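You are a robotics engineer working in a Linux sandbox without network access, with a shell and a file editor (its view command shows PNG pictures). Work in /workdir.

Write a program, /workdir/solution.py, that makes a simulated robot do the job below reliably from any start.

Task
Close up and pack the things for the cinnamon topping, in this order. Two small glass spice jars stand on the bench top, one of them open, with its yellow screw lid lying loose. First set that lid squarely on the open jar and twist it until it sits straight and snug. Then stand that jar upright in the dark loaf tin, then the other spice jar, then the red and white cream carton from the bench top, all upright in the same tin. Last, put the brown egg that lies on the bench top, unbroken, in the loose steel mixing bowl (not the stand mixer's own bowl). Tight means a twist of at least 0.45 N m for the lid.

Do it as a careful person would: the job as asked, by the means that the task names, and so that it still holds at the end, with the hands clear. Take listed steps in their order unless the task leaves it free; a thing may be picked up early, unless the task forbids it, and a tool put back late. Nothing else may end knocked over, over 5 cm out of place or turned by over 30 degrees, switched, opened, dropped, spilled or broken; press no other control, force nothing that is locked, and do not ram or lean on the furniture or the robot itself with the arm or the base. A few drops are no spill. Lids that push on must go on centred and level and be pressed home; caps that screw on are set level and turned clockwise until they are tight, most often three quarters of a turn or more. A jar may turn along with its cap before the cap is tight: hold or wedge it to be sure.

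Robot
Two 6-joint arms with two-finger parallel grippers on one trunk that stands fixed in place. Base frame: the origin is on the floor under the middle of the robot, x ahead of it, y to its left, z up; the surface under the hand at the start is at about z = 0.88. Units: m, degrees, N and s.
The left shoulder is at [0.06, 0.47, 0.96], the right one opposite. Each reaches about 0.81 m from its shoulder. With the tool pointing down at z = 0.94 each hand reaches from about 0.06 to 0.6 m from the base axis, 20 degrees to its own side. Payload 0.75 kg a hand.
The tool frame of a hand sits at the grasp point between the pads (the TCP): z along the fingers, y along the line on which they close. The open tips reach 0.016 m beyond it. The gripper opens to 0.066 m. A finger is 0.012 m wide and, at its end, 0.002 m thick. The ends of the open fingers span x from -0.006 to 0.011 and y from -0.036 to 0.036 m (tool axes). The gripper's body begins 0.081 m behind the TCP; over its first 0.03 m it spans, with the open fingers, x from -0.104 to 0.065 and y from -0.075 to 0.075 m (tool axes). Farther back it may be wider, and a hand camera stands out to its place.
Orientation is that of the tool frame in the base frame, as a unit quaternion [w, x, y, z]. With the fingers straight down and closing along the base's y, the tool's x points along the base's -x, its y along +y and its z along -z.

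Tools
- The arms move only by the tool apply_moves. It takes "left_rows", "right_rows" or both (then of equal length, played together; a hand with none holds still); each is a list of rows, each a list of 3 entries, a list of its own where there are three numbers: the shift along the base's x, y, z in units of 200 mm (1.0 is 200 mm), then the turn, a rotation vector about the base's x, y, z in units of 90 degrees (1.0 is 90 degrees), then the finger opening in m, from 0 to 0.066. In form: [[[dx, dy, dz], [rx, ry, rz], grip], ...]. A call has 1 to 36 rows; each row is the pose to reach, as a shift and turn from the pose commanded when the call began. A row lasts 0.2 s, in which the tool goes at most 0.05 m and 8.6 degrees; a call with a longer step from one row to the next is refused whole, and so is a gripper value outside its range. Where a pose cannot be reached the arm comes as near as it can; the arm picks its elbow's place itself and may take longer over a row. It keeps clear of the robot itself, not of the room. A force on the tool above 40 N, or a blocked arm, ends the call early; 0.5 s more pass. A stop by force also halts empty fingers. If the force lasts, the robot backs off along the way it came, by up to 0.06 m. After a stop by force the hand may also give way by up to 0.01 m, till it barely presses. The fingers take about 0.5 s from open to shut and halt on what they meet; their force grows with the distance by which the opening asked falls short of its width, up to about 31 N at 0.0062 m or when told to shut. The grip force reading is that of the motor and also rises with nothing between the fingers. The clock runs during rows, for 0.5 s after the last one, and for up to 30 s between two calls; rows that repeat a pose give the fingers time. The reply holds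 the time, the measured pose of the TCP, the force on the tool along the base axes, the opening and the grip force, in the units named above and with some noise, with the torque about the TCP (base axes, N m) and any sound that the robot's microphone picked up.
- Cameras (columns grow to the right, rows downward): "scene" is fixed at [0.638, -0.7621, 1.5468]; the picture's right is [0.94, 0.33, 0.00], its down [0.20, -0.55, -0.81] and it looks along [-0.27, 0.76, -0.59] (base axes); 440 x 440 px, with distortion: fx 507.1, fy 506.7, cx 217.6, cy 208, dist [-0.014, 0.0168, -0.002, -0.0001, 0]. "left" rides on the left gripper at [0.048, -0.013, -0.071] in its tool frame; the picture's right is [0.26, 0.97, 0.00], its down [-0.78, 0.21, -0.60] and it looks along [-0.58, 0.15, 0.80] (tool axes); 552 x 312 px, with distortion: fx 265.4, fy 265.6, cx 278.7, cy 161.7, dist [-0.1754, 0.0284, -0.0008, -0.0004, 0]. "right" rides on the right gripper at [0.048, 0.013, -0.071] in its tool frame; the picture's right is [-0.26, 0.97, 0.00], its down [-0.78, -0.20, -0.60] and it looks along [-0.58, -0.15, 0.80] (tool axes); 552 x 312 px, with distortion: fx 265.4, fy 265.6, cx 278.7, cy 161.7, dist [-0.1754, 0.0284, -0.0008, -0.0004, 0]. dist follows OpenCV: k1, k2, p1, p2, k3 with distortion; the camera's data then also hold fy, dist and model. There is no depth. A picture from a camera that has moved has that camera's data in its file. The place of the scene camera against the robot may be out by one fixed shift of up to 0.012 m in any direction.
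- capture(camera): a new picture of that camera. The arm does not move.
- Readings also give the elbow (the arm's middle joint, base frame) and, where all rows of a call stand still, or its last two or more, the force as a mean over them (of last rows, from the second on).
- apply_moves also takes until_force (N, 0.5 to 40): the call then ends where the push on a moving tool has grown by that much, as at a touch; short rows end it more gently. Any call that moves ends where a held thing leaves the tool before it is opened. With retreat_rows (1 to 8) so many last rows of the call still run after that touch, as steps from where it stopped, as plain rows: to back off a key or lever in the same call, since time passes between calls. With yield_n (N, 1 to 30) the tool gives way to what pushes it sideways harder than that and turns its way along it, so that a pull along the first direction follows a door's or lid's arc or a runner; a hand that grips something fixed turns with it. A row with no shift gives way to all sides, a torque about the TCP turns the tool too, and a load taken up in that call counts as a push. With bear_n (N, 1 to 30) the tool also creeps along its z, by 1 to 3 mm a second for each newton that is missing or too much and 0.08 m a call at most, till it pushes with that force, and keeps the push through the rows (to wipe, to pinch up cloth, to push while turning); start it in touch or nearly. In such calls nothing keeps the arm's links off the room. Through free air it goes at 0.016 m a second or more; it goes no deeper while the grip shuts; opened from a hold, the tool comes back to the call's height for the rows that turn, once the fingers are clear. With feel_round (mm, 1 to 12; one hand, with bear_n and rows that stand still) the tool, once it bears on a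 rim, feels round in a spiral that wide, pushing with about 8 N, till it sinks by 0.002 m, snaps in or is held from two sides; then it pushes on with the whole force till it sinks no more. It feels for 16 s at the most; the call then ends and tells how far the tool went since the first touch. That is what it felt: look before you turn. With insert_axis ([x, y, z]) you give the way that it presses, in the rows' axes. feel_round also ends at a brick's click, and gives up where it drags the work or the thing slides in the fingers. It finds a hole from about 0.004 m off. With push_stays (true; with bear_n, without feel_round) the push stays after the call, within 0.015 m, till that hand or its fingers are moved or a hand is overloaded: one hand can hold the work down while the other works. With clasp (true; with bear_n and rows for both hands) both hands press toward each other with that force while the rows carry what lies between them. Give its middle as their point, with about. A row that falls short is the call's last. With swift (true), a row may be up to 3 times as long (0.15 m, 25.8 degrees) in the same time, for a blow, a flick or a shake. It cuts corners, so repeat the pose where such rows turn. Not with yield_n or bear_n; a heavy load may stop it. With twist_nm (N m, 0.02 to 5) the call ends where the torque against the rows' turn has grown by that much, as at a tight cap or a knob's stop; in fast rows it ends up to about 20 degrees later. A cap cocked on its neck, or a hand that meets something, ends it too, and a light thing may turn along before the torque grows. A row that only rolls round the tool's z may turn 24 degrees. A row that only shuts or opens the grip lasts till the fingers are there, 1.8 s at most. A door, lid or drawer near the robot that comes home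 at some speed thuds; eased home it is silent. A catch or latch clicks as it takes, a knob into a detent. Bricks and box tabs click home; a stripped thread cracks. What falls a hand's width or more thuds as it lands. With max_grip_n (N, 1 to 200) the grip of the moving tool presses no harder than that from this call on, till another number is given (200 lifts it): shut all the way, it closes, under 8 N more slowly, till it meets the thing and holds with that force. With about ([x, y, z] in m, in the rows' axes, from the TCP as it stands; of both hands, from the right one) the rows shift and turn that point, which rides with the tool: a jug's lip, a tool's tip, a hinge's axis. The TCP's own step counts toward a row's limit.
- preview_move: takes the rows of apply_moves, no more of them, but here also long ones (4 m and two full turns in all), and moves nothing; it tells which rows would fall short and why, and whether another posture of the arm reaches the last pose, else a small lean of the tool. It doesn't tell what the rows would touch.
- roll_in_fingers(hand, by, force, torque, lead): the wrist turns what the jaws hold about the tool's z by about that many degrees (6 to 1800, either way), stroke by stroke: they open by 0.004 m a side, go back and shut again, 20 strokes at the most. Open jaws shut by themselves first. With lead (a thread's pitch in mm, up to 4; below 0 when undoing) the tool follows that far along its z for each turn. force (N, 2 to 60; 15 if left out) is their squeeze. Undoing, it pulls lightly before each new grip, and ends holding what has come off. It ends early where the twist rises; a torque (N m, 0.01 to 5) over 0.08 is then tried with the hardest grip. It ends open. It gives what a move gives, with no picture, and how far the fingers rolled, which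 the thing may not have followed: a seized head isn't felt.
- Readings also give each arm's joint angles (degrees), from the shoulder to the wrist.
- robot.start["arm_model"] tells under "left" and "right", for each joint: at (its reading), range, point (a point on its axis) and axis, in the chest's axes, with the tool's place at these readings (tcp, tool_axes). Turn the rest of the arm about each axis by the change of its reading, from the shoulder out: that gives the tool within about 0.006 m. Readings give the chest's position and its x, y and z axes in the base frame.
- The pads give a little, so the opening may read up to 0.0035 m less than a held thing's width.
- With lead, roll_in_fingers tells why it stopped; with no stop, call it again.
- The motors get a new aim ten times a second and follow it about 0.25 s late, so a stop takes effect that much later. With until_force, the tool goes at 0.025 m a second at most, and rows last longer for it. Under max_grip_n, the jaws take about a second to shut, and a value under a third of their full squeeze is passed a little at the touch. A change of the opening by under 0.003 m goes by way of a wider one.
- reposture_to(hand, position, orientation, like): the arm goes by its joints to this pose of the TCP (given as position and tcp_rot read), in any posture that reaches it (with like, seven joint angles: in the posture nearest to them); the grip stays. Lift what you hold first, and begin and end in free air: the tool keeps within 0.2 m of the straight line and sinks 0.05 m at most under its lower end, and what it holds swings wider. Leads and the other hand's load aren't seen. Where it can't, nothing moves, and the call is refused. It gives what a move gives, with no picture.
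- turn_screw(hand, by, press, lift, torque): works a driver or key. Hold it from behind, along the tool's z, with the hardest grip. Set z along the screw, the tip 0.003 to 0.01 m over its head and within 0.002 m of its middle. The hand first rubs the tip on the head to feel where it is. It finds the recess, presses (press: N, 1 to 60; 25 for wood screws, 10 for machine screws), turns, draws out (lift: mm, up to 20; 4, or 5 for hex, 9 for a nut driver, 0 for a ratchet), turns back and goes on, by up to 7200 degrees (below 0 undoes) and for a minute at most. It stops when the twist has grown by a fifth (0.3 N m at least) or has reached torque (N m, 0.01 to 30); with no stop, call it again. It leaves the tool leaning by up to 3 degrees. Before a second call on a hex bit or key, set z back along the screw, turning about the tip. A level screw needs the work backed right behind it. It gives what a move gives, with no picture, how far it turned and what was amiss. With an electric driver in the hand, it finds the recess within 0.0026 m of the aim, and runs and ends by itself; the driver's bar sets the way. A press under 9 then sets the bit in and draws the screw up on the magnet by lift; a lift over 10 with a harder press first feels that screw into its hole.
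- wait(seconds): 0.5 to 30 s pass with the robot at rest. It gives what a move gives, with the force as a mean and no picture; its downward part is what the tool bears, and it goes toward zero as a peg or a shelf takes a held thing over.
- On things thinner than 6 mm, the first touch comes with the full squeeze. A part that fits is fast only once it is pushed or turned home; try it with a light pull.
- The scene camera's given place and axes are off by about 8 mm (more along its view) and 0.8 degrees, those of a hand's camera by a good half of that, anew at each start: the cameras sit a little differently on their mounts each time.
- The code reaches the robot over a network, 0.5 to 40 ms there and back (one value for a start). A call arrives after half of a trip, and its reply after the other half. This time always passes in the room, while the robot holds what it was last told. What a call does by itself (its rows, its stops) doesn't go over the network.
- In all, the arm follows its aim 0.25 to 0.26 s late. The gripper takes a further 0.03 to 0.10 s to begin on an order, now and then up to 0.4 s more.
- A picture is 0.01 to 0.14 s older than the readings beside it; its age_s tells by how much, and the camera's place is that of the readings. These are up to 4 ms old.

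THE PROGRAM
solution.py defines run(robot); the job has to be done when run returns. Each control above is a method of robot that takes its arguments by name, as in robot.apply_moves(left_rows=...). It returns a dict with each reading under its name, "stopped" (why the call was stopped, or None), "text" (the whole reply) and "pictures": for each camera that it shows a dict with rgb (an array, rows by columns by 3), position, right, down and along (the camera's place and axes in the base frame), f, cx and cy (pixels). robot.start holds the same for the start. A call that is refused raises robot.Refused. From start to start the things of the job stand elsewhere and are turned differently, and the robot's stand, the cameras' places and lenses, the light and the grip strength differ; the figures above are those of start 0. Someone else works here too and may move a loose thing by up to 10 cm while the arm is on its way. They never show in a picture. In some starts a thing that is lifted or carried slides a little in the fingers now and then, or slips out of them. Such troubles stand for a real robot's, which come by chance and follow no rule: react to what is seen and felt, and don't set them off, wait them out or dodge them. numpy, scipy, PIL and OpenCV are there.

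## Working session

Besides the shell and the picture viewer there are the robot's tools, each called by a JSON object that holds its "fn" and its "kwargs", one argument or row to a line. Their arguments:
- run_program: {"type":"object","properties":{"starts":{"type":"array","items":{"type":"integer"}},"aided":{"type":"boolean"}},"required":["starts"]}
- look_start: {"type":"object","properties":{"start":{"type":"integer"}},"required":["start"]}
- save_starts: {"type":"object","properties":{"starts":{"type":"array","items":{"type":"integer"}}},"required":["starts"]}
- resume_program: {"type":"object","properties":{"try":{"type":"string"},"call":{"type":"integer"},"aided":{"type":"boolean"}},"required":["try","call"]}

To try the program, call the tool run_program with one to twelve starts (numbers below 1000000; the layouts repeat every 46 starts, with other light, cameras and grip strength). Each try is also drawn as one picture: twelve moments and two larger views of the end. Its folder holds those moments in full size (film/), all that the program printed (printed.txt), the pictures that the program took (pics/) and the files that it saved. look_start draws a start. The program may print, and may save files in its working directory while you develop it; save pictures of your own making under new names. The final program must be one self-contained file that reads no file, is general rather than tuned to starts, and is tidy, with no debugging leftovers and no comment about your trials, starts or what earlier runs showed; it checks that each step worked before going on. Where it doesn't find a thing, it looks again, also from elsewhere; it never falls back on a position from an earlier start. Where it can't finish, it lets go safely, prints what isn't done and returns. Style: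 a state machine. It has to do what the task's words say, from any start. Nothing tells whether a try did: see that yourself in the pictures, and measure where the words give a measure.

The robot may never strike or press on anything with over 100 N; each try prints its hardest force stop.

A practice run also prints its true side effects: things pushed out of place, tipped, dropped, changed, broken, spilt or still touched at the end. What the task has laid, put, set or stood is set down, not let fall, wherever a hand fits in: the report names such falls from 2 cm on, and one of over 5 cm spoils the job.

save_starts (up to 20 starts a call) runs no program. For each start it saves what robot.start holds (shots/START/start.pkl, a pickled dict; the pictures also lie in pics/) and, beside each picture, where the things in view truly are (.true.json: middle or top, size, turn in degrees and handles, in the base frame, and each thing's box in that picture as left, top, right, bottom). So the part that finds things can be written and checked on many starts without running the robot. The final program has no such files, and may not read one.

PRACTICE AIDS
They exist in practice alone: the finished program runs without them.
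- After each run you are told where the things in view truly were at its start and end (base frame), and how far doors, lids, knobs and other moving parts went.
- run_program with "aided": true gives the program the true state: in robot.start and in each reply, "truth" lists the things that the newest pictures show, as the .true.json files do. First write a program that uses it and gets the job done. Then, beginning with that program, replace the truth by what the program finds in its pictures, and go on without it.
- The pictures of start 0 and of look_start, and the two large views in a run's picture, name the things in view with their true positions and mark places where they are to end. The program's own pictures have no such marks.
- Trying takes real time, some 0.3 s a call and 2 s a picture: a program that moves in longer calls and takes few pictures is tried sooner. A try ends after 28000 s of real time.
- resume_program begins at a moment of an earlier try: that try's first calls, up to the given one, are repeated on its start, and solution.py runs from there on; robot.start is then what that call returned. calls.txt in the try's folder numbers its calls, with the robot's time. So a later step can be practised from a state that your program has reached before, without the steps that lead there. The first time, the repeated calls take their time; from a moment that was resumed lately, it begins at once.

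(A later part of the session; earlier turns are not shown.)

View /workdir/dev/m1.png

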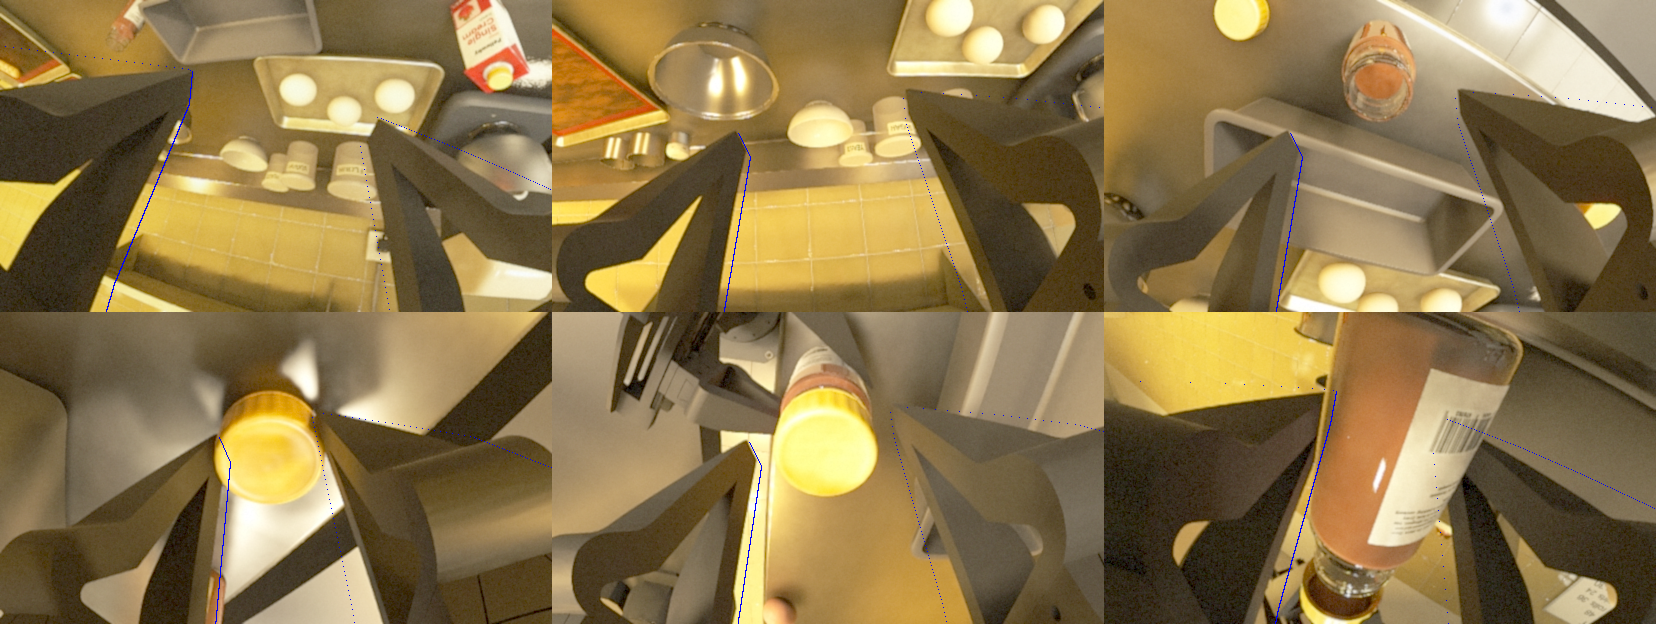

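```bash
cd /workdir; ls -la . src dev dev/exp; wc -l src/*; cat src/p1_base.py
```

```text
.:
total 60
drwxr-xr-x  8 agent agent  4096 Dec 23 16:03 .
drwxr-xr-x 22 root  root   4096 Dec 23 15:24 ..
drwxr-xr-x  4 agent agent  4096 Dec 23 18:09 dev
drwxr-xr-x  2 agent agent  4096 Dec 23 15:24 pics
drwxr-xr-x 27 agent agent  4096 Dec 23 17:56 runs
drwxr-xr-x 36 agent agent  4096 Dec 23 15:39 shots
-rw-r--r--  1 agent agent 26289 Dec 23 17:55 solution.py
drwxr-xr-x  2 agent agent  4096 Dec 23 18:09 src
drwxr-xr-x  3 agent agent  4096 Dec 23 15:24 start0

dev:
total 4092
drwxr-xr-x 4 agent agent    4096 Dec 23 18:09 .
drwxr-xr-x 8 agent agent    4096 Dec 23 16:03 ..
-rw-r--r-- 1 agent agent   31229 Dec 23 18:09 _all.py
-rw-r--r-- 1 agent agent    3572 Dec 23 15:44 base0.py
-rwxr-xr-x 1 agent agent     165 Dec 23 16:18 bx.sh
drwxr-xr-x 2 agent agent    4096 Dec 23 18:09 cache
-rw-r--r-- 1 agent agent    4064 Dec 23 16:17 design.py
-rw-r--r-- 1 agent agent    1532 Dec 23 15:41 e1.py
-rw-r--r-- 1 agent agent     389 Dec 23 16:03 err_004_start0.pkl
-rw-r--r-- 1 agent agent     389 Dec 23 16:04 err_004_start3.pkl
-rw-r--r-- 1 agent agent     389 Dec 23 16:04 err_004_start7.pkl
drwxr-xr-x 2 agent agent    4096 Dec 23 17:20 exp
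-rw-r--r-- 1 agent agent    2495 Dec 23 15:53 fitm.py
-rw-r--r-- 1 agent agent    2174 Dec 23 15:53 fitm2.py
-rw-r--r-- 1 agent agent     741 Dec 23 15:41 geo.py
-rw-r--r-- 1 agent agent    1054 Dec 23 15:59 lag.py
-rw-r--r-- 1 agent agent     790 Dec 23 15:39 lay.py
-rw-r--r-- 1 agent agent    2656 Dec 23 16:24 lib.py
-rw-r--r-- 1 agent agent 1654063 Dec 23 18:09 m1.png
-rw-r--r-- 1 agent agent 2285153 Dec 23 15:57 m2.png
-rw-r--r-- 1 agent agent     406 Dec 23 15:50 mlog.py
-rw-r--r-- 1 agent agent     662 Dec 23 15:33 montage.py
-rw-r--r-- 1 agent agent   24618 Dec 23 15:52 pose_004_start0.pkl
-rw-r--r-- 1 agent agent   24138 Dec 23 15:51 pose_004_start3.pkl
-rw-r--r-- 1 agent agent   24018 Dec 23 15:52 pose_004_start7.pkl
-rw-r--r-- 1 agent agent    1253 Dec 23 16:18 rec.py
-rw-r--r-- 1 agent agent    5625 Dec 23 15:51 sfm.py
-rw-r--r-- 1 agent agent     794 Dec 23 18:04 show.py
-rw-r--r-- 1 agent agent    1397 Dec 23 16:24 t2.py
-rw-r--r-- 1 agent agent    1621 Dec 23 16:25 t3.py
-rw-r--r-- 1 agent agent     288 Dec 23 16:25 t4.py
-rw-r--r-- 1 agent agent    1908 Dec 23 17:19 t5.py
-rw-r--r-- 1 agent agent    1489 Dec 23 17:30 t6.py
-rw-r--r-- 1 agent agent    2717 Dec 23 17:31 t7.py
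-rw-r--r-- 1 agent agent    1653 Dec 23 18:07 t8.py
-rw-r--r-- 1 agent agent     973 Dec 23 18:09 t9.py
-rw-r--r-- 1 agent agent    1293 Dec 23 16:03 t_cal.py
-rw-r--r-- 1 agent agent     581 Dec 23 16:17 t_ik.py
-rw-r--r-- 1 agent agent     346 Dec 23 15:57 v1.py

dev/exp:
total 44
drwxr-xr-x 2 agent agent 4096 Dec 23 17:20 .
drwxr-xr-x 4 agent agent 4096 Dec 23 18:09 ..
-rw-r--r-- 1 agent agent 1188 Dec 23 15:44 cal.py
-rw-r--r-- 1 agent agent 3579 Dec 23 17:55 common.py
-rw-r--r-- 1 agent agent  899 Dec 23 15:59 hyst.py
-rw-r--r-- 1 agent agent 1432 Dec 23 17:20 ident.py
-rw-r--r-- 1 agent agent 2384 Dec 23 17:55 lid1.py
-rw-r--r-- 1 agent agent 1628 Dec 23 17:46 lid2.py
-rw-r--r-- 1 agent agent 1642 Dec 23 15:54 shape.py
-rw-r--r-- 1 agent agent 1294 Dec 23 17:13 slip.py
-rw-r--r-- 1 agent agent   83 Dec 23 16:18 survey.py

src:
total 48
drwxr-xr-x 2 agent agent  4096 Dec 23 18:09 .
drwxr-xr-x 8 agent agent  4096 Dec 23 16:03 ..
-rw-r--r-- 1 agent agent 12080 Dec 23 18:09 p1_base.py
-rw-r--r-- 1 agent agent  3824 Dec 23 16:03 p2_calib.py
-rw-r--r-- 1 agent agent  4553 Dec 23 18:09 p3_shapes.py
-rw-r--r-- 1 agent agent  5813 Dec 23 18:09 p4_vision.py
-rw-r--r-- 1 agent agent  4959 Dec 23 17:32 p5_hand.py
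  272 src/p1_base.py
   69 src/p2_calib.py
   86 src/p3_shapes.py
  101 src/p4_vision.py
  110 src/p5_hand.py
  638 total
"""Cap the open spice jar, pack both jars and the cream carton in the loaf tin, put the egg in the bowl.

The program first calibrates both arms from their own cameras, then finds the things by fitting their
known shapes to the pictures, and works through the job as a state machine in which every state
checks its result. All poses are true poses in the base frame unless they are called "read".
"""
import itertools

import cv2
import numpy as np
from scipy.spatial.transform import Rotation

HANDS = ("left", "right")
UP = np.array([0.0, 0.0, 1.0])
BENCH = 0.88
OPEN = 0.066
TABLE = 81


# ---------------------------------------------------------------------------------------------
# Geometry: a pose is a 4 x 4 matrix
# ---------------------------------------------------------------------------------------------

def turn(vector):
    return cv2.Rodrigues(np.asarray(vector, float))[0]


def turn_vector(matrix):
    return Rotation.from_matrix(matrix).as_rotvec()


def make_pose(position, axes=None):
    pose = np.eye(4)
    pose[:3, 3] = position
    if axes is not None:
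        pose[:3, :3] = axes
    return pose


def nearest_rotation(matrix):
    u, _, vt = np.linalg.svd(matrix)
    return u @ vt


def tool_axes(heading, lean, roll=0.0):
    """Fingers leaning from straight down toward a heading, the hand camera on the trailing side."""
    return Rotation.from_euler("ZYZ", [heading, 180.0 - lean, roll], degrees=True).as_matrix()


def apply(pose, points):
    return np.asarray(points) @ pose[:3, :3].T + pose[:3, 3]


def shifted(pose, shift):
    return make_pose(pose[:3, 3] + shift, pose[:3, :3])


def difference(goal, pose):
    """The shift and the turn, along and about the base axes, that lead from pose to goal."""
    return goal[:3, 3] - pose[:3, 3], turn_vector(goal[:3, :3] @ pose[:3, :3].T)


def between(start, end, step, step_degrees):
    """Evenly spaced poses after start, up to and with end."""
    shift, rotation = difference(end, start)
    count = int(np.ceil(max(norm(shift) / step, np.degrees(norm(rotation)) / step_degrees, 1e-6)))
    return [make_pose(start[:3, 3] + shift * k / count, turn(rotation * k / count) @ start[:3, :3])
            for k in range(1, count + 1)]


def norm(vectors):
    return np.linalg.norm(vectors, axis=-1)


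def unit(vectors):
    return vectors / np.maximum(norm(vectors), 1e-12)[..., None]


def bearing(vector):
    return np.degrees(np.arctan2(vector[1], vector[0]))


def toward(heading):
    return np.array([np.cos(np.radians(heading)), np.sin(np.radians(heading)), 0.0])


def wrapped(degrees, period=360.0):
    return (degrees + period / 2) % period - period / 2


def ring(radius, height, count=36):
    angles = np.arange(count) * 2 * np.pi / count
    return np.stack([radius * np.cos(angles), radius * np.sin(angles), np.full(count, height)], 1)


# ---------------------------------------------------------------------------------------------
# The model of an arm and of its camera
# ---------------------------------------------------------------------------------------------

def read_tool(readings, name):
    w, x, y, z = readings[name + "_tcp_rot"]
    return make_pose(readings[name + "_position"], Rotation.from_quat([x, y, z, w]).as_matrix())


def read_camera(picture):
    axes = np.stack([picture["right"], picture["down"], picture["along"]], 1)
    return make_pose(picture["position"], nearest_rotation(axes))


class Arm:
    """Kinematics of one arm, with the errors of its joint readings and of its camera's mount."""

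    JOINTS = [0, 1, 3, 4, 5, 6]
    SLACK = 0.003
    ERROR_SPREAD = np.r_[np.radians([0.35, 0.35, 0.35, 1.8, 1.8, 2.5]), [0.003] * 3, np.radians([0.35] * 3)]

    def __init__(self, name, start):
        model, chest = start["arm_model"][name], np.array(start["chest position"])
        self.name = name
        self.zero = np.radians(model["at"])[self.JOINTS]
        self.limits = np.radians(model["range"])[self.JOINTS] + np.radians([3.0, -3.0])
        self.points = np.array(model["point"])[self.JOINTS] + chest
        self.axes = unit(np.array(model["axis"])[self.JOINTS])
        self.tool = make_pose(model["tcp"] + chest, nearest_rotation(np.array(model["tool_axes"]).T))
        self.tool, self.axes, self.points = self.chain(np.zeros(6))
        self.zero = np.zeros(6)
        self.shoulder = self.points[1]
        self.mount = np.linalg.inv(read_tool(start, name)) @ read_camera(start["pictures"][name])
        self.errors = np.zeros(12)

    def chain(self, angles):
        """The tool's pose, and the axis and a point of each joint."""
        pose, axes, points = np.eye(4), [], []
        for axis, point, angle in zip(self.axes, self.points, angles - self.zero):
            axes.append(pose[:3, :3] @ axis)
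            points.append(apply(pose, point))
            rotation = turn(axis * angle)
            pose = pose @ make_pose(point - rotation @ point, rotation)
        return pose @ self.tool, np.array(axes), np.array(points)

    def forward(self, angles):
        return self.chain(angles)[0]

    def inverse(self, goal, near, strict=True):
        """Joint angles for a pose, with the elbow up and nearest to the given ones; None if out of reach."""
        upper, lower = self.points[2] - self.shoulder, self.points[4] - self.points[2]
        wrist = apply(goal, (self.points[4] - self.tool[:3, 3]) @ self.tool[:3, :3]) - self.shoulder
        a, b, c = norm(upper), norm(lower), norm(wrist)
        if strict and not 0.1 < c < a + b - self.SLACK:
            return None
        c = min(c, a + b - 1e-9)
        heading, rise = np.arctan2(wrist[1], wrist[0]), np.arcsin(wrist[2] / c)
        upper_rise = rise + np.arccos((a * a + c * c - b * b) / (2 * a * c))
        lower_rise = rise - np.arccos((b * b + c * c - a * a) / (2 * b * c))
        pitch = np.arctan2(upper[2], upper[0]) - upper_rise
        first = [heading * np.sign(self.axes[0, 2]), pitch, np.arctan2(lower[2], lower[0]) - lower_rise - pitch]
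        rest = turn([0, -first[1] - first[2], 0]) @ turn(-heading * UP) @ goal[:3, :3] @ self.tool[:3, :3].T
        roll, bend = np.arctan2(rest[1, 2], rest[0, 2]), np.arccos(np.clip(rest[2, 2], -1, 1))
        both = np.arctan2(rest[1, 0] - rest[0, 1], rest[0, 0] + rest[1, 1])
        options = []
        for roll, bend in ((roll, bend), (roll + np.pi, -bend)):
            last = np.array([roll * np.sign(self.axes[3, 2]), bend, (both - roll) * np.sign(self.axes[5, 2])])
            options.append(np.r_[first, near[3:] + wrapped(last - near[3:], 2 * np.pi)])
        angles = min(options, key=lambda option: norm(option - near))
        within = np.all((angles > self.limits[:, 0]) & (angles < self.limits[:, 1]))
        return angles if within or not strict else None

    def correction(self, read_angles):
        """What turns a pose that is read at these joint angles into the true one."""
        return self.forward(read_angles + self.errors[:6]) @ np.linalg.inv(self.forward(read_angles))

    def mount_error(self):
        return make_pose(self.errors[6:9], turn(self.errors[9:]))


def ramp(values, low, high):
    return np.clip((values - low) / (high - low), 0.0, 1.0)


def colour_maps(rgb):
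    """How well each pixel fits each colour. The tint is about zero for grey things in warm light."""
    red, green, blue = np.log(rgb + 8).transpose(2, 0, 1)
    tint, lit = red - green - 0.29 * (green - blue) - 0.08, ramp(rgb[..., 0], 25, 50)
    return {"yellow": ramp(tint, -0.08, -0.18) * ramp(green - blue, 0.3, 0.55) * ramp(rgb[..., 0], 50, 100),
            "brown": ramp(tint, 0.04, 0.16) * ramp(tint, 0.75, 0.55) * lit,
            "red": ramp(tint, 0.4, 0.7) * lit}


class View:
    """A picture of a hand camera, with the camera's true pose."""

    def __init__(self, picture, arm, read_angles, opening):
        self.arm, self.read_angles, self.opening = arm, read_angles, opening
        self.rgb = np.asarray(picture["rgb"])
        self.lens = np.array([[picture["f"], 0, picture["cx"]],
                              [0, picture.get("fy", picture["f"]), picture["cy"]], [0, 0, 1]])
        self.distortion = np.asarray(picture.get("dist", np.zeros(5)), float)
        self.read_pose = read_camera(picture)
        self.update()
        smooth = cv2.GaussianBlur(self.rgb.astype(np.float32), (0, 0), 0.7)
        self.channels = smooth @ np.float32([[0.4, 1.5, 0.0], [0.45, -1.5, 0.8], [0.15, 0.0, -0.8]])
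        self.colours = colour_maps(smooth)
        self.fingers = self.finger_mask(4)

    def update(self):
        seat = self.arm.correction(self.read_angles) @ self.read_pose
        self.pose = seat @ self.arm.mount_error()
        self.position = self.pose[:3, 3]
        self.tool = seat @ np.linalg.inv(self.arm.mount)

    def project(self, points):
        """Pixels of points; those behind or far beside the camera land outside the picture."""
        local = (np.asarray(points) - self.position) @ self.pose[:3, :3]
        flat = local[..., :2] / np.maximum(local[..., 2:], 1e-4)
        flat = flat * np.minimum(1.0, 2.5 / np.maximum(norm(flat), 1e-9))[..., None]
        x, y = flat[..., 0], flat[..., 1]
        k1, k2, p1, p2, k3 = self.distortion
        r2 = x * x + y * y
        radial = 1 + r2 * (k1 + r2 * (k2 + r2 * k3))
        u = x * radial + 2 * p1 * x * y + p2 * (r2 + 2 * x * x)
        v = y * radial + p1 * (r2 + 2 * y * y) + 2 * p2 * x * y
        return np.stack([u, v], -1) * np.diag(self.lens)[:2] + self.lens[:2, 2]

    def local_rays(self, pixels):
        flat = cv2.undistortPointsIter(np.asarray(pixels, float).reshape(-1, 1, 2), self.lens, self.distortion,
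                                       None, None, (cv2.TERM_CRITERIA_COUNT, 40, 0)).reshape(-1, 2)
        return unit(np.c_[flat, np.ones(len(flat))])

    def at_height(self, pixels, height):
        """Where the rays through these pixels cross a level plane."""
        rays = self.local_rays(pixels) @ self.pose[:3, :3].T
        return self.position + rays * ((height - self.position[2]) / np.minimum(rays[:, 2], -1e-3))[:, None]

    def outline(self, points, margin=0):
        """Mask of what the convex body with these points covers."""
        mask = np.zeros(self.rgb.shape[:2], np.uint8)
        hull = cv2.convexHull(np.round(self.project(points)).astype(np.int32))
        cv2.fillConvexPoly(mask, hull, 1)
        if margin:
            cv2.polylines(mask, [hull], True, 1, 2 * margin)
        return mask > 0

    def finger_mask(self, margin):
        return np.any([self.outline(apply(self.tool, block * [1, side, 1] + [0, side * self.opening / 2, 0]), margin)
                       for side in (-1, 1) for block in FINGER_BLOCKS], 0)

    def shows(self, pixels, blocked):
        """Which of the pixels lie in the picture and are not blocked."""
        spots = np.clip(np.round(pixels).astype(int), 2, np.array(blocked.shape[::-1]) - 3)
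        return (norm(spots - pixels) < 1) & ~blocked[spots[..., 1], spots[..., 0]]

    def may_show(self, thing):
        return self.shows(self.project(apply(thing.pose, thing.shape.points)), self.fingers).mean() > 0.15

    def hidden(self, thing, others):
        """Mask of the fingers and of the other things that stand in front of a thing."""
        mask = self.fingers.copy()
        for other in others:
            nearer = norm(other.middle() - self.position) < norm(thing.middle() - self.position)
            if (nearer or thing.shape.hollow) and not other.shape.hollow and self.may_show(other):
                mask |= self.outline(apply(other.pose, other.shape.points), 2)
        return mask


def finger_block(*sections):
    """Points of a piece of a finger, between sections of (z, lowest x, highest x, thickness)."""
    return np.array([[x, y, z] for z, x_low, x_high, thickness in np.linspace(*sections, 5)
                     for x in (x_low, x_high) for y in (0.0, thickness)])


FINGER_BLOCKS = [finger_block((0.016, -0.006, 0.006, 0.002), (-0.045, -0.019, 0.026, 0.020)),
                 finger_block((-0.045, -0.019, 0.026, 0.020), (-0.085, -0.030, 0.026, 0.035))]
```

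```bash
cd /workdir; cat src/p2_calib.py src/p3_shapes.py
```

```text
# ---------------------------------------------------------------------------------------------
# Self-calibration: rays to the same spot in two pictures have to meet
# ---------------------------------------------------------------------------------------------

def find_features(view):
    grey = (255 * (cv2.cvtColor(view.rgb, cv2.COLOR_RGB2GRAY) / 255.0) ** 0.6).astype(np.uint8)
    sift = cv2.SIFT_create(900, contrastThreshold=0.02, enable_precise_upscale=True)
    spots, marks = sift.detectAndCompute(grey, (~view.finger_mask(16)).astype(np.uint8))
    if len(spots) < 2:
        return np.zeros((0, 3)), np.zeros((0, 128), np.float32)
    return view.local_rays([spot.pt for spot in spots]), np.sqrt(marks / marks.sum(1, keepdims=True))


def ray_gaps(origin_a, rays_a, origin_b, rays_b):
    """By what angle each pair of rays fails to meet."""
    base = unit(origin_b - origin_a)
    normal_a, normal_b = np.cross(base, rays_a), np.cross(base, rays_b)
    return (normal_a * rays_b).sum(-1) / np.sqrt((normal_a ** 2).sum(-1) + (normal_b ** 2).sum(-1) + 1e-4)


def match_features(views, features, gate):
    """Pairs of like spots whose rays meet within the gate: both views' numbers and both rays."""
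    found = [(np.zeros(0, int), np.zeros(0, int), np.zeros((0, 3)), np.zeros((0, 3)))]
    for i, j in itertools.combinations(range(len(views)), 2):
        (local_a, marks_a), (local_b, marks_b) = features[i], features[j]
        base = views[j].position - views[i].position
        if min(len(local_a), len(local_b)) < 2 or norm(base) < 0.02:
            continue
        rays_a, rays_b = local_a @ views[i].pose[:3, :3].T, local_b @ views[j].pose[:3, :3].T
        normals = np.cross(unit(base), rays_a)
        possible = (np.abs(normals @ rays_b.T) < gate * norm(normals)[:, None]) & (rays_a @ rays_b.T > 0.6)
        distance = np.where(possible, 2 - 2 * marks_a @ marks_b.T, 4.0)
        best = distance.argmin(1)
        first, second = np.partition(distance, 1, axis=1)[:, :2].T
        good = (first < 0.55 * second) & (first < 0.16) & (distance.argmin(0)[best] == np.arange(len(best)))
        if good.sum() >= 5:
            found.append((np.full(good.sum(), i), np.full(good.sum(), j), local_a[good], local_b[best[good]]))
    return [np.concatenate(part) for part in zip(*found)]


def calibrate(arms, views):
    """Fit the arms' errors to the views. Returns how many pairs of spots agree with the fit."""
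    features = [find_features(view) for view in views]
    spread = np.concatenate([arm.ERROR_SPREAD for arm in arms])
    pixel = 1 / views[0].lens[0, 0]

    def gaps(errors):
        for arm, part in zip(arms, np.split(errors, len(arms))):
            arm.errors = part
        for view in views:
            view.update()
        poses = np.array([view.pose for view in views])
        rays_a = np.einsum("nij,nj->ni", poses[index_a, :3, :3], local_a)
        rays_b = np.einsum("nij,nj->ni", poses[index_b, :3, :3], local_b)
        return ray_gaps(poses[index_a, :3, 3], rays_a, poses[index_b, :3, 3], rays_b) / pixel

    errors = np.concatenate([arm.errors for arm in arms])
    for gate, scales in ((0.16, (16, 8, 5, 3, 2, 1.2, 0.8, 0.6)), (0.02, (0.8, 0.6, 0.5, 0.4, 0.4, 0.4))):
        index_a, index_b, local_a, local_b = match_features(views, features, gate)
        for scale in scales:
            misses = gaps(errors)
            slopes = np.stack([gaps(errors + 1e-3 * step) - misses for step in np.diag(spread)], 1) / 1e-3
            weights = 1 / (1 + (misses / scale) ** 2) / (2 * scale) ** 2
            normal = slopes.T @ (slopes * weights[:, None]) + np.eye(len(errors))
            errors = errors - spread * np.linalg.solve(normal, slopes.T @ (misses * weights) + errors / spread)
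        misses = gaps(errors)
    return int((np.abs(misses) < 0.7).sum())


# ---------------------------------------------------------------------------------------------
# The shapes of the things, each standing on the origin of its own frame
# ---------------------------------------------------------------------------------------------

def lathe(profile, half_x=0.0, half_y=0.0):
    """Points of a body: a profile of (radius, height) swept round a rectangle, or round a point."""
    rings = [ring(radius, height, 32) @ turn(UP * np.pi / 32).T for radius, height in profile]
    return np.concatenate([points + np.sign(points) * [half_x, half_y, 0.0] for points in rings])


class Part:
    """A convex piece whose outline shows between two heights, or a rim that shows all round."""

    def __init__(self, points, colour=None, heights=(-1.0, 1.0), rim=False):
        self.points, self.colour, self.heights, self.rim = points, colour, heights, rim


class Shape:
    """What a thing looks like (parts), a coloured spot to find it by (mark), and the room it takes:
    a profile round a rectangle with these half sides, solid or a thin wall."""

    def __init__(self, parts, profile, half=(0.0, 0.0), hollow=False, mark=None, symmetry=0):
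        self.parts, self.profile, self.half = parts, np.array(profile), np.array(half)
        self.hollow, self.mark, self.symmetry = hollow, mark, symmetry
        self.points = np.concatenate([part.points for part in parts])
        self.height = self.points[:, 2].max()
        self.middle = UP * self.height / 2

    def distance(self, points):
        """From points, given in the thing's own frame, to its surface; below zero inside it."""
        beyond = np.abs(points[..., :2]) - self.half
        radius = norm(np.maximum(beyond, 0.0)) + np.minimum(beyond.max(-1), 0.0)
        if not self.hollow:
            beyond = np.stack([radius - self.profile[:, 0].max(),
                               np.abs(points[..., 2] - self.height / 2) - self.height / 2], -1)
            return norm(np.maximum(beyond, 0.0)) + np.minimum(beyond.max(-1), 0.0)
        offsets = np.stack([np.maximum(radius, 0.0), points[..., 2]], -1)[..., None, :] - self.profile[:-1]
        sides = np.diff(self.profile, axis=0)
        along = np.clip((offsets * sides).sum(-1) / (sides ** 2).sum(-1), 0.0, 1.0)
        return norm(offsets - along[..., None] * sides).min(-1) - 0.002


def lid_part(height):
    return Part(lathe([(0.0195, height), (0.0195, height + 0.017), (0.0185, height + 0.018)]), "yellow")


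def egg_points():
    angles = np.linspace(0.1, np.pi - 0.1, 13)
    return lathe(zip(0.0215 * np.sin(angles), 0.0285 * np.cos(angles)))[:, [2, 0, 1]] + 0.0205 * UP


JAR_BODY = Part(lathe([(0.019, 0.0), (0.0215, 0.003), (0.0215, 0.074)]), heights=(-1.0, 0.072))
JAR_NECK = Part(lathe([(0.017, 0.082), (0.017, 0.1)]), heights=(0.084, 1.0))
TIN_CORE = (0.095, 0.035)
TIN_PROFILE = [(0.0, 0.002), (0.010, 0.002), (0.024, 0.068), (0.028, 0.068)]
BOWL_PROFILE = [(0.0, 0.002), (0.035, 0.002), (0.060, 0.018), (0.078, 0.044), (0.088, 0.072), (0.092, 0.093)]

LID = Shape([lid_part(0.0)], [(0.0195, 0.0)], mark=("yellow", [[0.0, 0.0, 0.012]]))
OPEN_JAR = Shape([JAR_BODY, JAR_NECK], [(0.0215, 0.0)], mark=("brown", [[0.0, 0.0, z] for z in (0.02, 0.045, 0.07)]))
JAR = Shape([JAR_BODY, lid_part(0.085)], [(0.0215, 0.0)], mark=("yellow", [[0.0, 0.0, 0.097]]))
CARTON = Shape([Part(lathe([(0.0015, 0.0), (0.0015, 0.125)], 0.027, 0.027)),
                Part(lathe([(0.0135, 0.125), (0.0135, 0.136)]), "yellow")],
               [(0.0015, 0.0)], (0.027, 0.027), mark=("red", ring(0.022, 0.123, 8)), symmetry=90)
EGG = Shape([Part(egg_points(), "brown")], [(0.0215, 0.0)], (0.007, 0.0),
            mark=("brown", ring(0.008, 0.02, 4)), symmetry=180)
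TIN = Shape([Part(lathe([(0.030, 0.069)], *TIN_CORE), rim=True), Part(lathe([(0.022, 0.069)], *TIN_CORE), rim=True),
             Part(lathe([(0.011, 0.0), (0.030, 0.069)], *TIN_CORE), heights=(-1.0, 0.06))],
            TIN_PROFILE, TIN_CORE, hollow=True, symmetry=180)
BOWL = Shape([Part(lathe([(0.0945, 0.093)]), rim=True), Part(lathe([(0.090, 0.094)]), rim=True),
              Part(lathe(BOWL_PROFILE[1:]), heights=(-1.0, 0.085))], BOWL_PROFILE, hollow=True)


class Thing:
    def __init__(self, shape, pose, score=0.0):
        self.shape, self.pose, self.score = shape, pose, score

    def middle(self):
        return apply(self.pose, self.shape.middle)

    def distance(self, points):
        return self.shape.distance((points - self.pose[:3, 3]) @ self.pose[:3, :3])

    def upright(self):
        return self.pose[2, 2] > 0.95
```

```bash
cd /workdir; cat src/p4_vision.py src/p5_hand.py
```

```text
# ---------------------------------------------------------------------------------------------
# Fitting a shape to the edges in pictures
# ---------------------------------------------------------------------------------------------

def sample(image, pixels):
    pixels = pixels.astype(np.float32)
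    return cv2.remap(image, pixels[..., 0], pixels[..., 1], cv2.INTER_LINEAR, borderMode=cv2.BORDER_REPLICATE)


def contour(view, thing, blocked):
    """For each part, points of its outline that the view shows: (part, points, pixels, inward normals)."""
    eye, found = (view.position - thing.pose[:3, 3]) @ thing.pose[:3, :3], []
    for part in sorted(thing.shape.parts, key=lambda part: norm(part.points.mean(0) - eye)):
        local = (apply(thing.pose, part.points) - view.position) @ view.pose[:3, :3]
        if local[:, 2].min() < 0.01:
            continue
        flat = (local[:, :2] / local[:, 2:]).astype(np.float32)
        order = cv2.convexHull(flat, returnPoints=False)[:, 0]
        order = np.r_[order, order[0]]
        run = np.r_[0.0, np.cumsum(norm(np.diff(flat[order], axis=0)))]
        marks = np.linspace(0.0, run[-1], int(np.clip(run[-1] * view.lens[0, 0] / 4, 12, 72)), endpoint=False)
        own = np.stack([np.stack([np.interp((marks + shift) % run[-1], run, axis) for axis in part.points[order].T], 1)
                        for shift in (-0.004, 0.0, 0.004)])
        points = apply(thing.pose, own)
        before, pixels, after = view.project(points)
        normals = unit(after - before) @ np.array([[0.0, 1.0], [-1.0, 0.0]])
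        shown = (own[1, :, 2] > part.heights[0]) & (own[1, :, 2] < part.heights[1]) & view.shows(pixels, blocked)
        if shown.sum() >= 4:
            found.append((part, points[1, shown], pixels[shown], normals[shown]))
        if not thing.shape.hollow:
            blocked = blocked | view.outline(points[1], 2)
    return found


def edge_profiles(view, colour, pixels, normals, offsets):
    """How clearly an edge crosses each normal at each of the evenly spaced offsets, from 0 to 1."""
    lines = pixels[:, None] + offsets[:, None] * normals[:, None]
    aside = 1.2 * normals[:, None, ::-1] * [1, -1]
    one, other = sample(view.channels, lines + aside), sample(view.channels, lines - aside)
    level = (one[..., 0] + other[..., 0]) / 2 + 25
    across = norm(np.gradient(one + other, offsets, axis=1)) / 2
    strength = across ** 2 / (across ** 2 + 3 * (norm(one - other) / 2.4) ** 2 + (0.035 * level) ** 2)
    peaks = (across >= np.roll(across, 1, 1)) & (across > np.roll(across, -1, 1))
    peaks[:, [0, -1]] = False
    if colour:
        inside, outside = (sample(view.colours[colour], lines + side * normals[:, None]) for side in (2.5, -2.5))
        strength *= (0.35 + 0.65 * inside) * (1 - 0.5 * outside)
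    return (strength * peaks).astype(np.float32)


def twisted(pose, centre, twist):
    rotation = turn(twist[3:])
    return make_pose(centre + twist[:3] + rotation @ (pose[:3, 3] - centre), rotation @ pose[:3, :3])


def edge_tables(thing, views, masks, moves):
    """For every outline point: its view, how many table cells it shifts with each move, and its table
    of edges near that point, each edge smeared as wide as the search is coarse."""
    rows, cells = [], np.linspace(-1.0, 1.0, TABLE)
    for number, (view, blocked) in enumerate(zip(views, masks)):
        for part, points, pixels, normals in contour(view, thing, blocked):
            shifts = moves[:, None, :3] + np.cross(moves[:, None, 3:], points - thing.middle())
            slopes = ((view.project(points + 0.01 * shifts) - pixels) * normals).sum(-1).T / 0.01
            blur = np.hypot(0.7, 0.0006 * view.lens[0, 0] / norm(thing.middle() - view.position))
            reach = np.abs(slopes).sum(1).max() + 4 * blur
            offsets = np.linspace(-reach, reach, 2 * int(max(reach / 0.7, TABLE // 4)) + 1)
            edges = edge_profiles(view, part.colour, pixels, normals, offsets)
            smear = np.exp(-0.5 * ((cells[:, None] * reach - offsets) / max(blur, reach / 14)) ** 2)
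            table = np.cbrt(edges ** 3 @ (smear.T ** 3).astype(np.float32))
            rows.append((np.full(len(points), number), slopes * (TABLE // 2) / reach, np.minimum(table, 1.0)))
    return [np.concatenate(column) for column in zip(*rows)]


def fit(thing, views, moves, others=(), rounds=(1.0, 0.3, 0.08)):
    """The thing moved to where its outline lies best on edges, within the given twists either way.
    Its score is the share of the outline that has edges; it is low where little of it is in view."""
    views = [view for view in views if view.may_show(thing)]
    masks = [view.hidden(thing, others) for view in views]
    thing, random = Thing(thing.shape, thing.pose), np.random.default_rng(0)
    for scale in rounds:
        tables = edge_tables(thing, views, masks, moves * scale)
        if not tables:
            return Thing(thing.shape, thing.pose)
        _, slopes, table = tables
        best, starts = np.zeros(len(moves)), np.arange(len(table)) * TABLE + TABLE // 2 + 0.5
        for spread in (1.0, 0.35, 0.12):
            trials = np.clip(best + spread * random.uniform(-1, 1, (50 * len(moves) + 50, len(moves))), -1, 1)
            trials[0] = best
            sums = table.ravel()[(starts + trials @ slopes.T).astype(int)].sum(1)
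            best = trials[np.argmax(sums - 0.5 * (trials ** 2).sum(1))]
        thing.pose = twisted(thing.pose, thing.middle(), best @ moves * scale)
        thing.score = sums.max() / (len(table) + 12)
    return thing


def bench_moves(shape, shift, degrees=0.0, rise=0.0):
    """The twists by which a thing on the bench may be off."""
    moves = np.diag([shift, shift, rise, 0.0, 0.0, np.radians(degrees) if shape.symmetry else 0.0])
    return moves[moves.any(1)]


# ---------------------------------------------------------------------------------------------
# Moving a hand
# ---------------------------------------------------------------------------------------------

class Setback(Exception):
    """A step did not work as planned."""


class Hand:
    """One arm. Its soft joints sag under their own weight and stick within a dead band of their
    command, so every command leads the wanted angles by just that much."""

    COMPLIANCE = np.radians([0.0, 3.3, 1.55, 0.0, 0.0, 0.0])
    FRICTION = np.radians([0.13, 0.36, 0.18, 0.10, 0.17, 0.15])

    def __init__(self, robot, name, readings):
        self.robot, self.name, self.readings = robot, name, readings
        self.arm = Arm(name, robot.start)
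        self.grip = OPEN
        self.aim = self.read_angles() - self.give(self.read_angles())[0]

    def read_angles(self):
        return np.radians(self.readings[self.name + "_joint angles"])[Arm.JOINTS]

    def angles(self):
        return self.arm.inverse(self.pose(), self.read_angles(), strict=False)

    def pose(self):
        return self.arm.correction(self.read_angles()) @ read_tool(self.readings, self.name)

    def width(self):
        return self.readings[self.name + "_width"]

    def look(self):
        picture = self.robot.capture(camera=self.name)["pictures"][self.name]
        return View(picture, self.arm, self.read_angles(), self.width())

    def give(self, angles):
        """The sag and the dead band of each joint."""
        tool, axes, points = self.arm.chain(angles)
        weight_centre = 0.21 * points[2] + 0.36 * points[4] + 0.43 * apply(tool, [0.0, 0.0, -0.1])
        sag = self.COMPLIANCE * (axes * np.cross(UP, weight_centre - points)).sum(1)
        return sag, self.FRICTION + 0.45 * np.abs(sag)

    def play(self, aims, **options):
        """Command these joint angles one after another. Returns why the hand stopped, if it did."""
        poses = [self.arm.forward(self.aim)]
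        for aim in aims:
            poses += between(poses[-1], self.arm.forward(aim), 0.045, 8.0)
        for first in range(0, len(poses) - 1, 36):
            steps = [difference(pose, poses[first]) for pose in poses[first + 1:first + 37]]
            rows = [[list(shift / 0.2), list(rotation / (np.pi / 2)), self.grip] for shift, rotation in steps]
            self.readings.update(self.robot.apply_moves(**{self.name + "_rows": rows}, **options))
            if self.readings["stopped"]:
                self.aim = self.read_angles()
                return self.readings["stopped"]
        self.aim = aims[-1]
        return None

    def follow(self, path, free=True, **options):
        """Run along a path of true joint angles that begins at the present ones."""
        path = path - self.arm.errors[:6]
        sag, band = self.give(path[0])
        lead, aims = np.clip((self.aim - path[0] + sag) / band, -1, 1), []
        for before, angles in zip(path, path[1:]):
            sag, band = self.give(angles)
            lead = np.clip(lead + (angles - before) / np.radians(0.05), -1, 1)
            aims.append(angles - sag + band * lead)
        stop = self.play(aims + aims[-1:] * 2, **options)
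        if free and not stop:
            self.aim = self.aim + self.angles() - self.arm.errors[:6] - path[-1]
        return stop

    def relax(self):
        """Take the command back to where the arm stands, so that it pushes on nothing."""
        angles = self.angles() - self.arm.errors[:6]
        self.play([angles - self.give(angles)[0]])

    def joint_path(self, goals, step=0.03, step_degrees=6.0, start=None):
        """Joint angles along straight lines through the goals; None if the arm cannot follow them."""
        path = [self.angles() if start is None else start]
        pose = self.arm.forward(path[0])
        for goal in goals:
            for pose in between(pose, goal, step, step_degrees):
                angles = self.arm.inverse(pose, path[-1])
                if angles is None or np.abs(angles - path[-1])[3:].max() > 0.7:
                    return None
                path.append(angles)

    def move(self, *goals, step=0.03, step_degrees=6.0, **options):
        path = self.joint_path(goals, step, step_degrees)
        if path is None:
            raise Setback(f"the {self.name} arm cannot reach a pose")
        if self.follow(path, **options):
            raise Setback(f"the {self.name} arm was stopped: {self.readings['stopped']}")

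    def settle(self, goal, tolerance=0.001, tries=4):
        """Correct the pose until it is within the tolerance."""
        for _ in range(tries):
            shift, rotation = difference(goal, self.pose())
            if norm(shift) < tolerance and norm(rotation) < 10 * tolerance:
                break
            self.move(goal)

    def set_grip(self, opening, **options):
        self.grip = opening
        return self.play([self.aim] * 2, **options)
```

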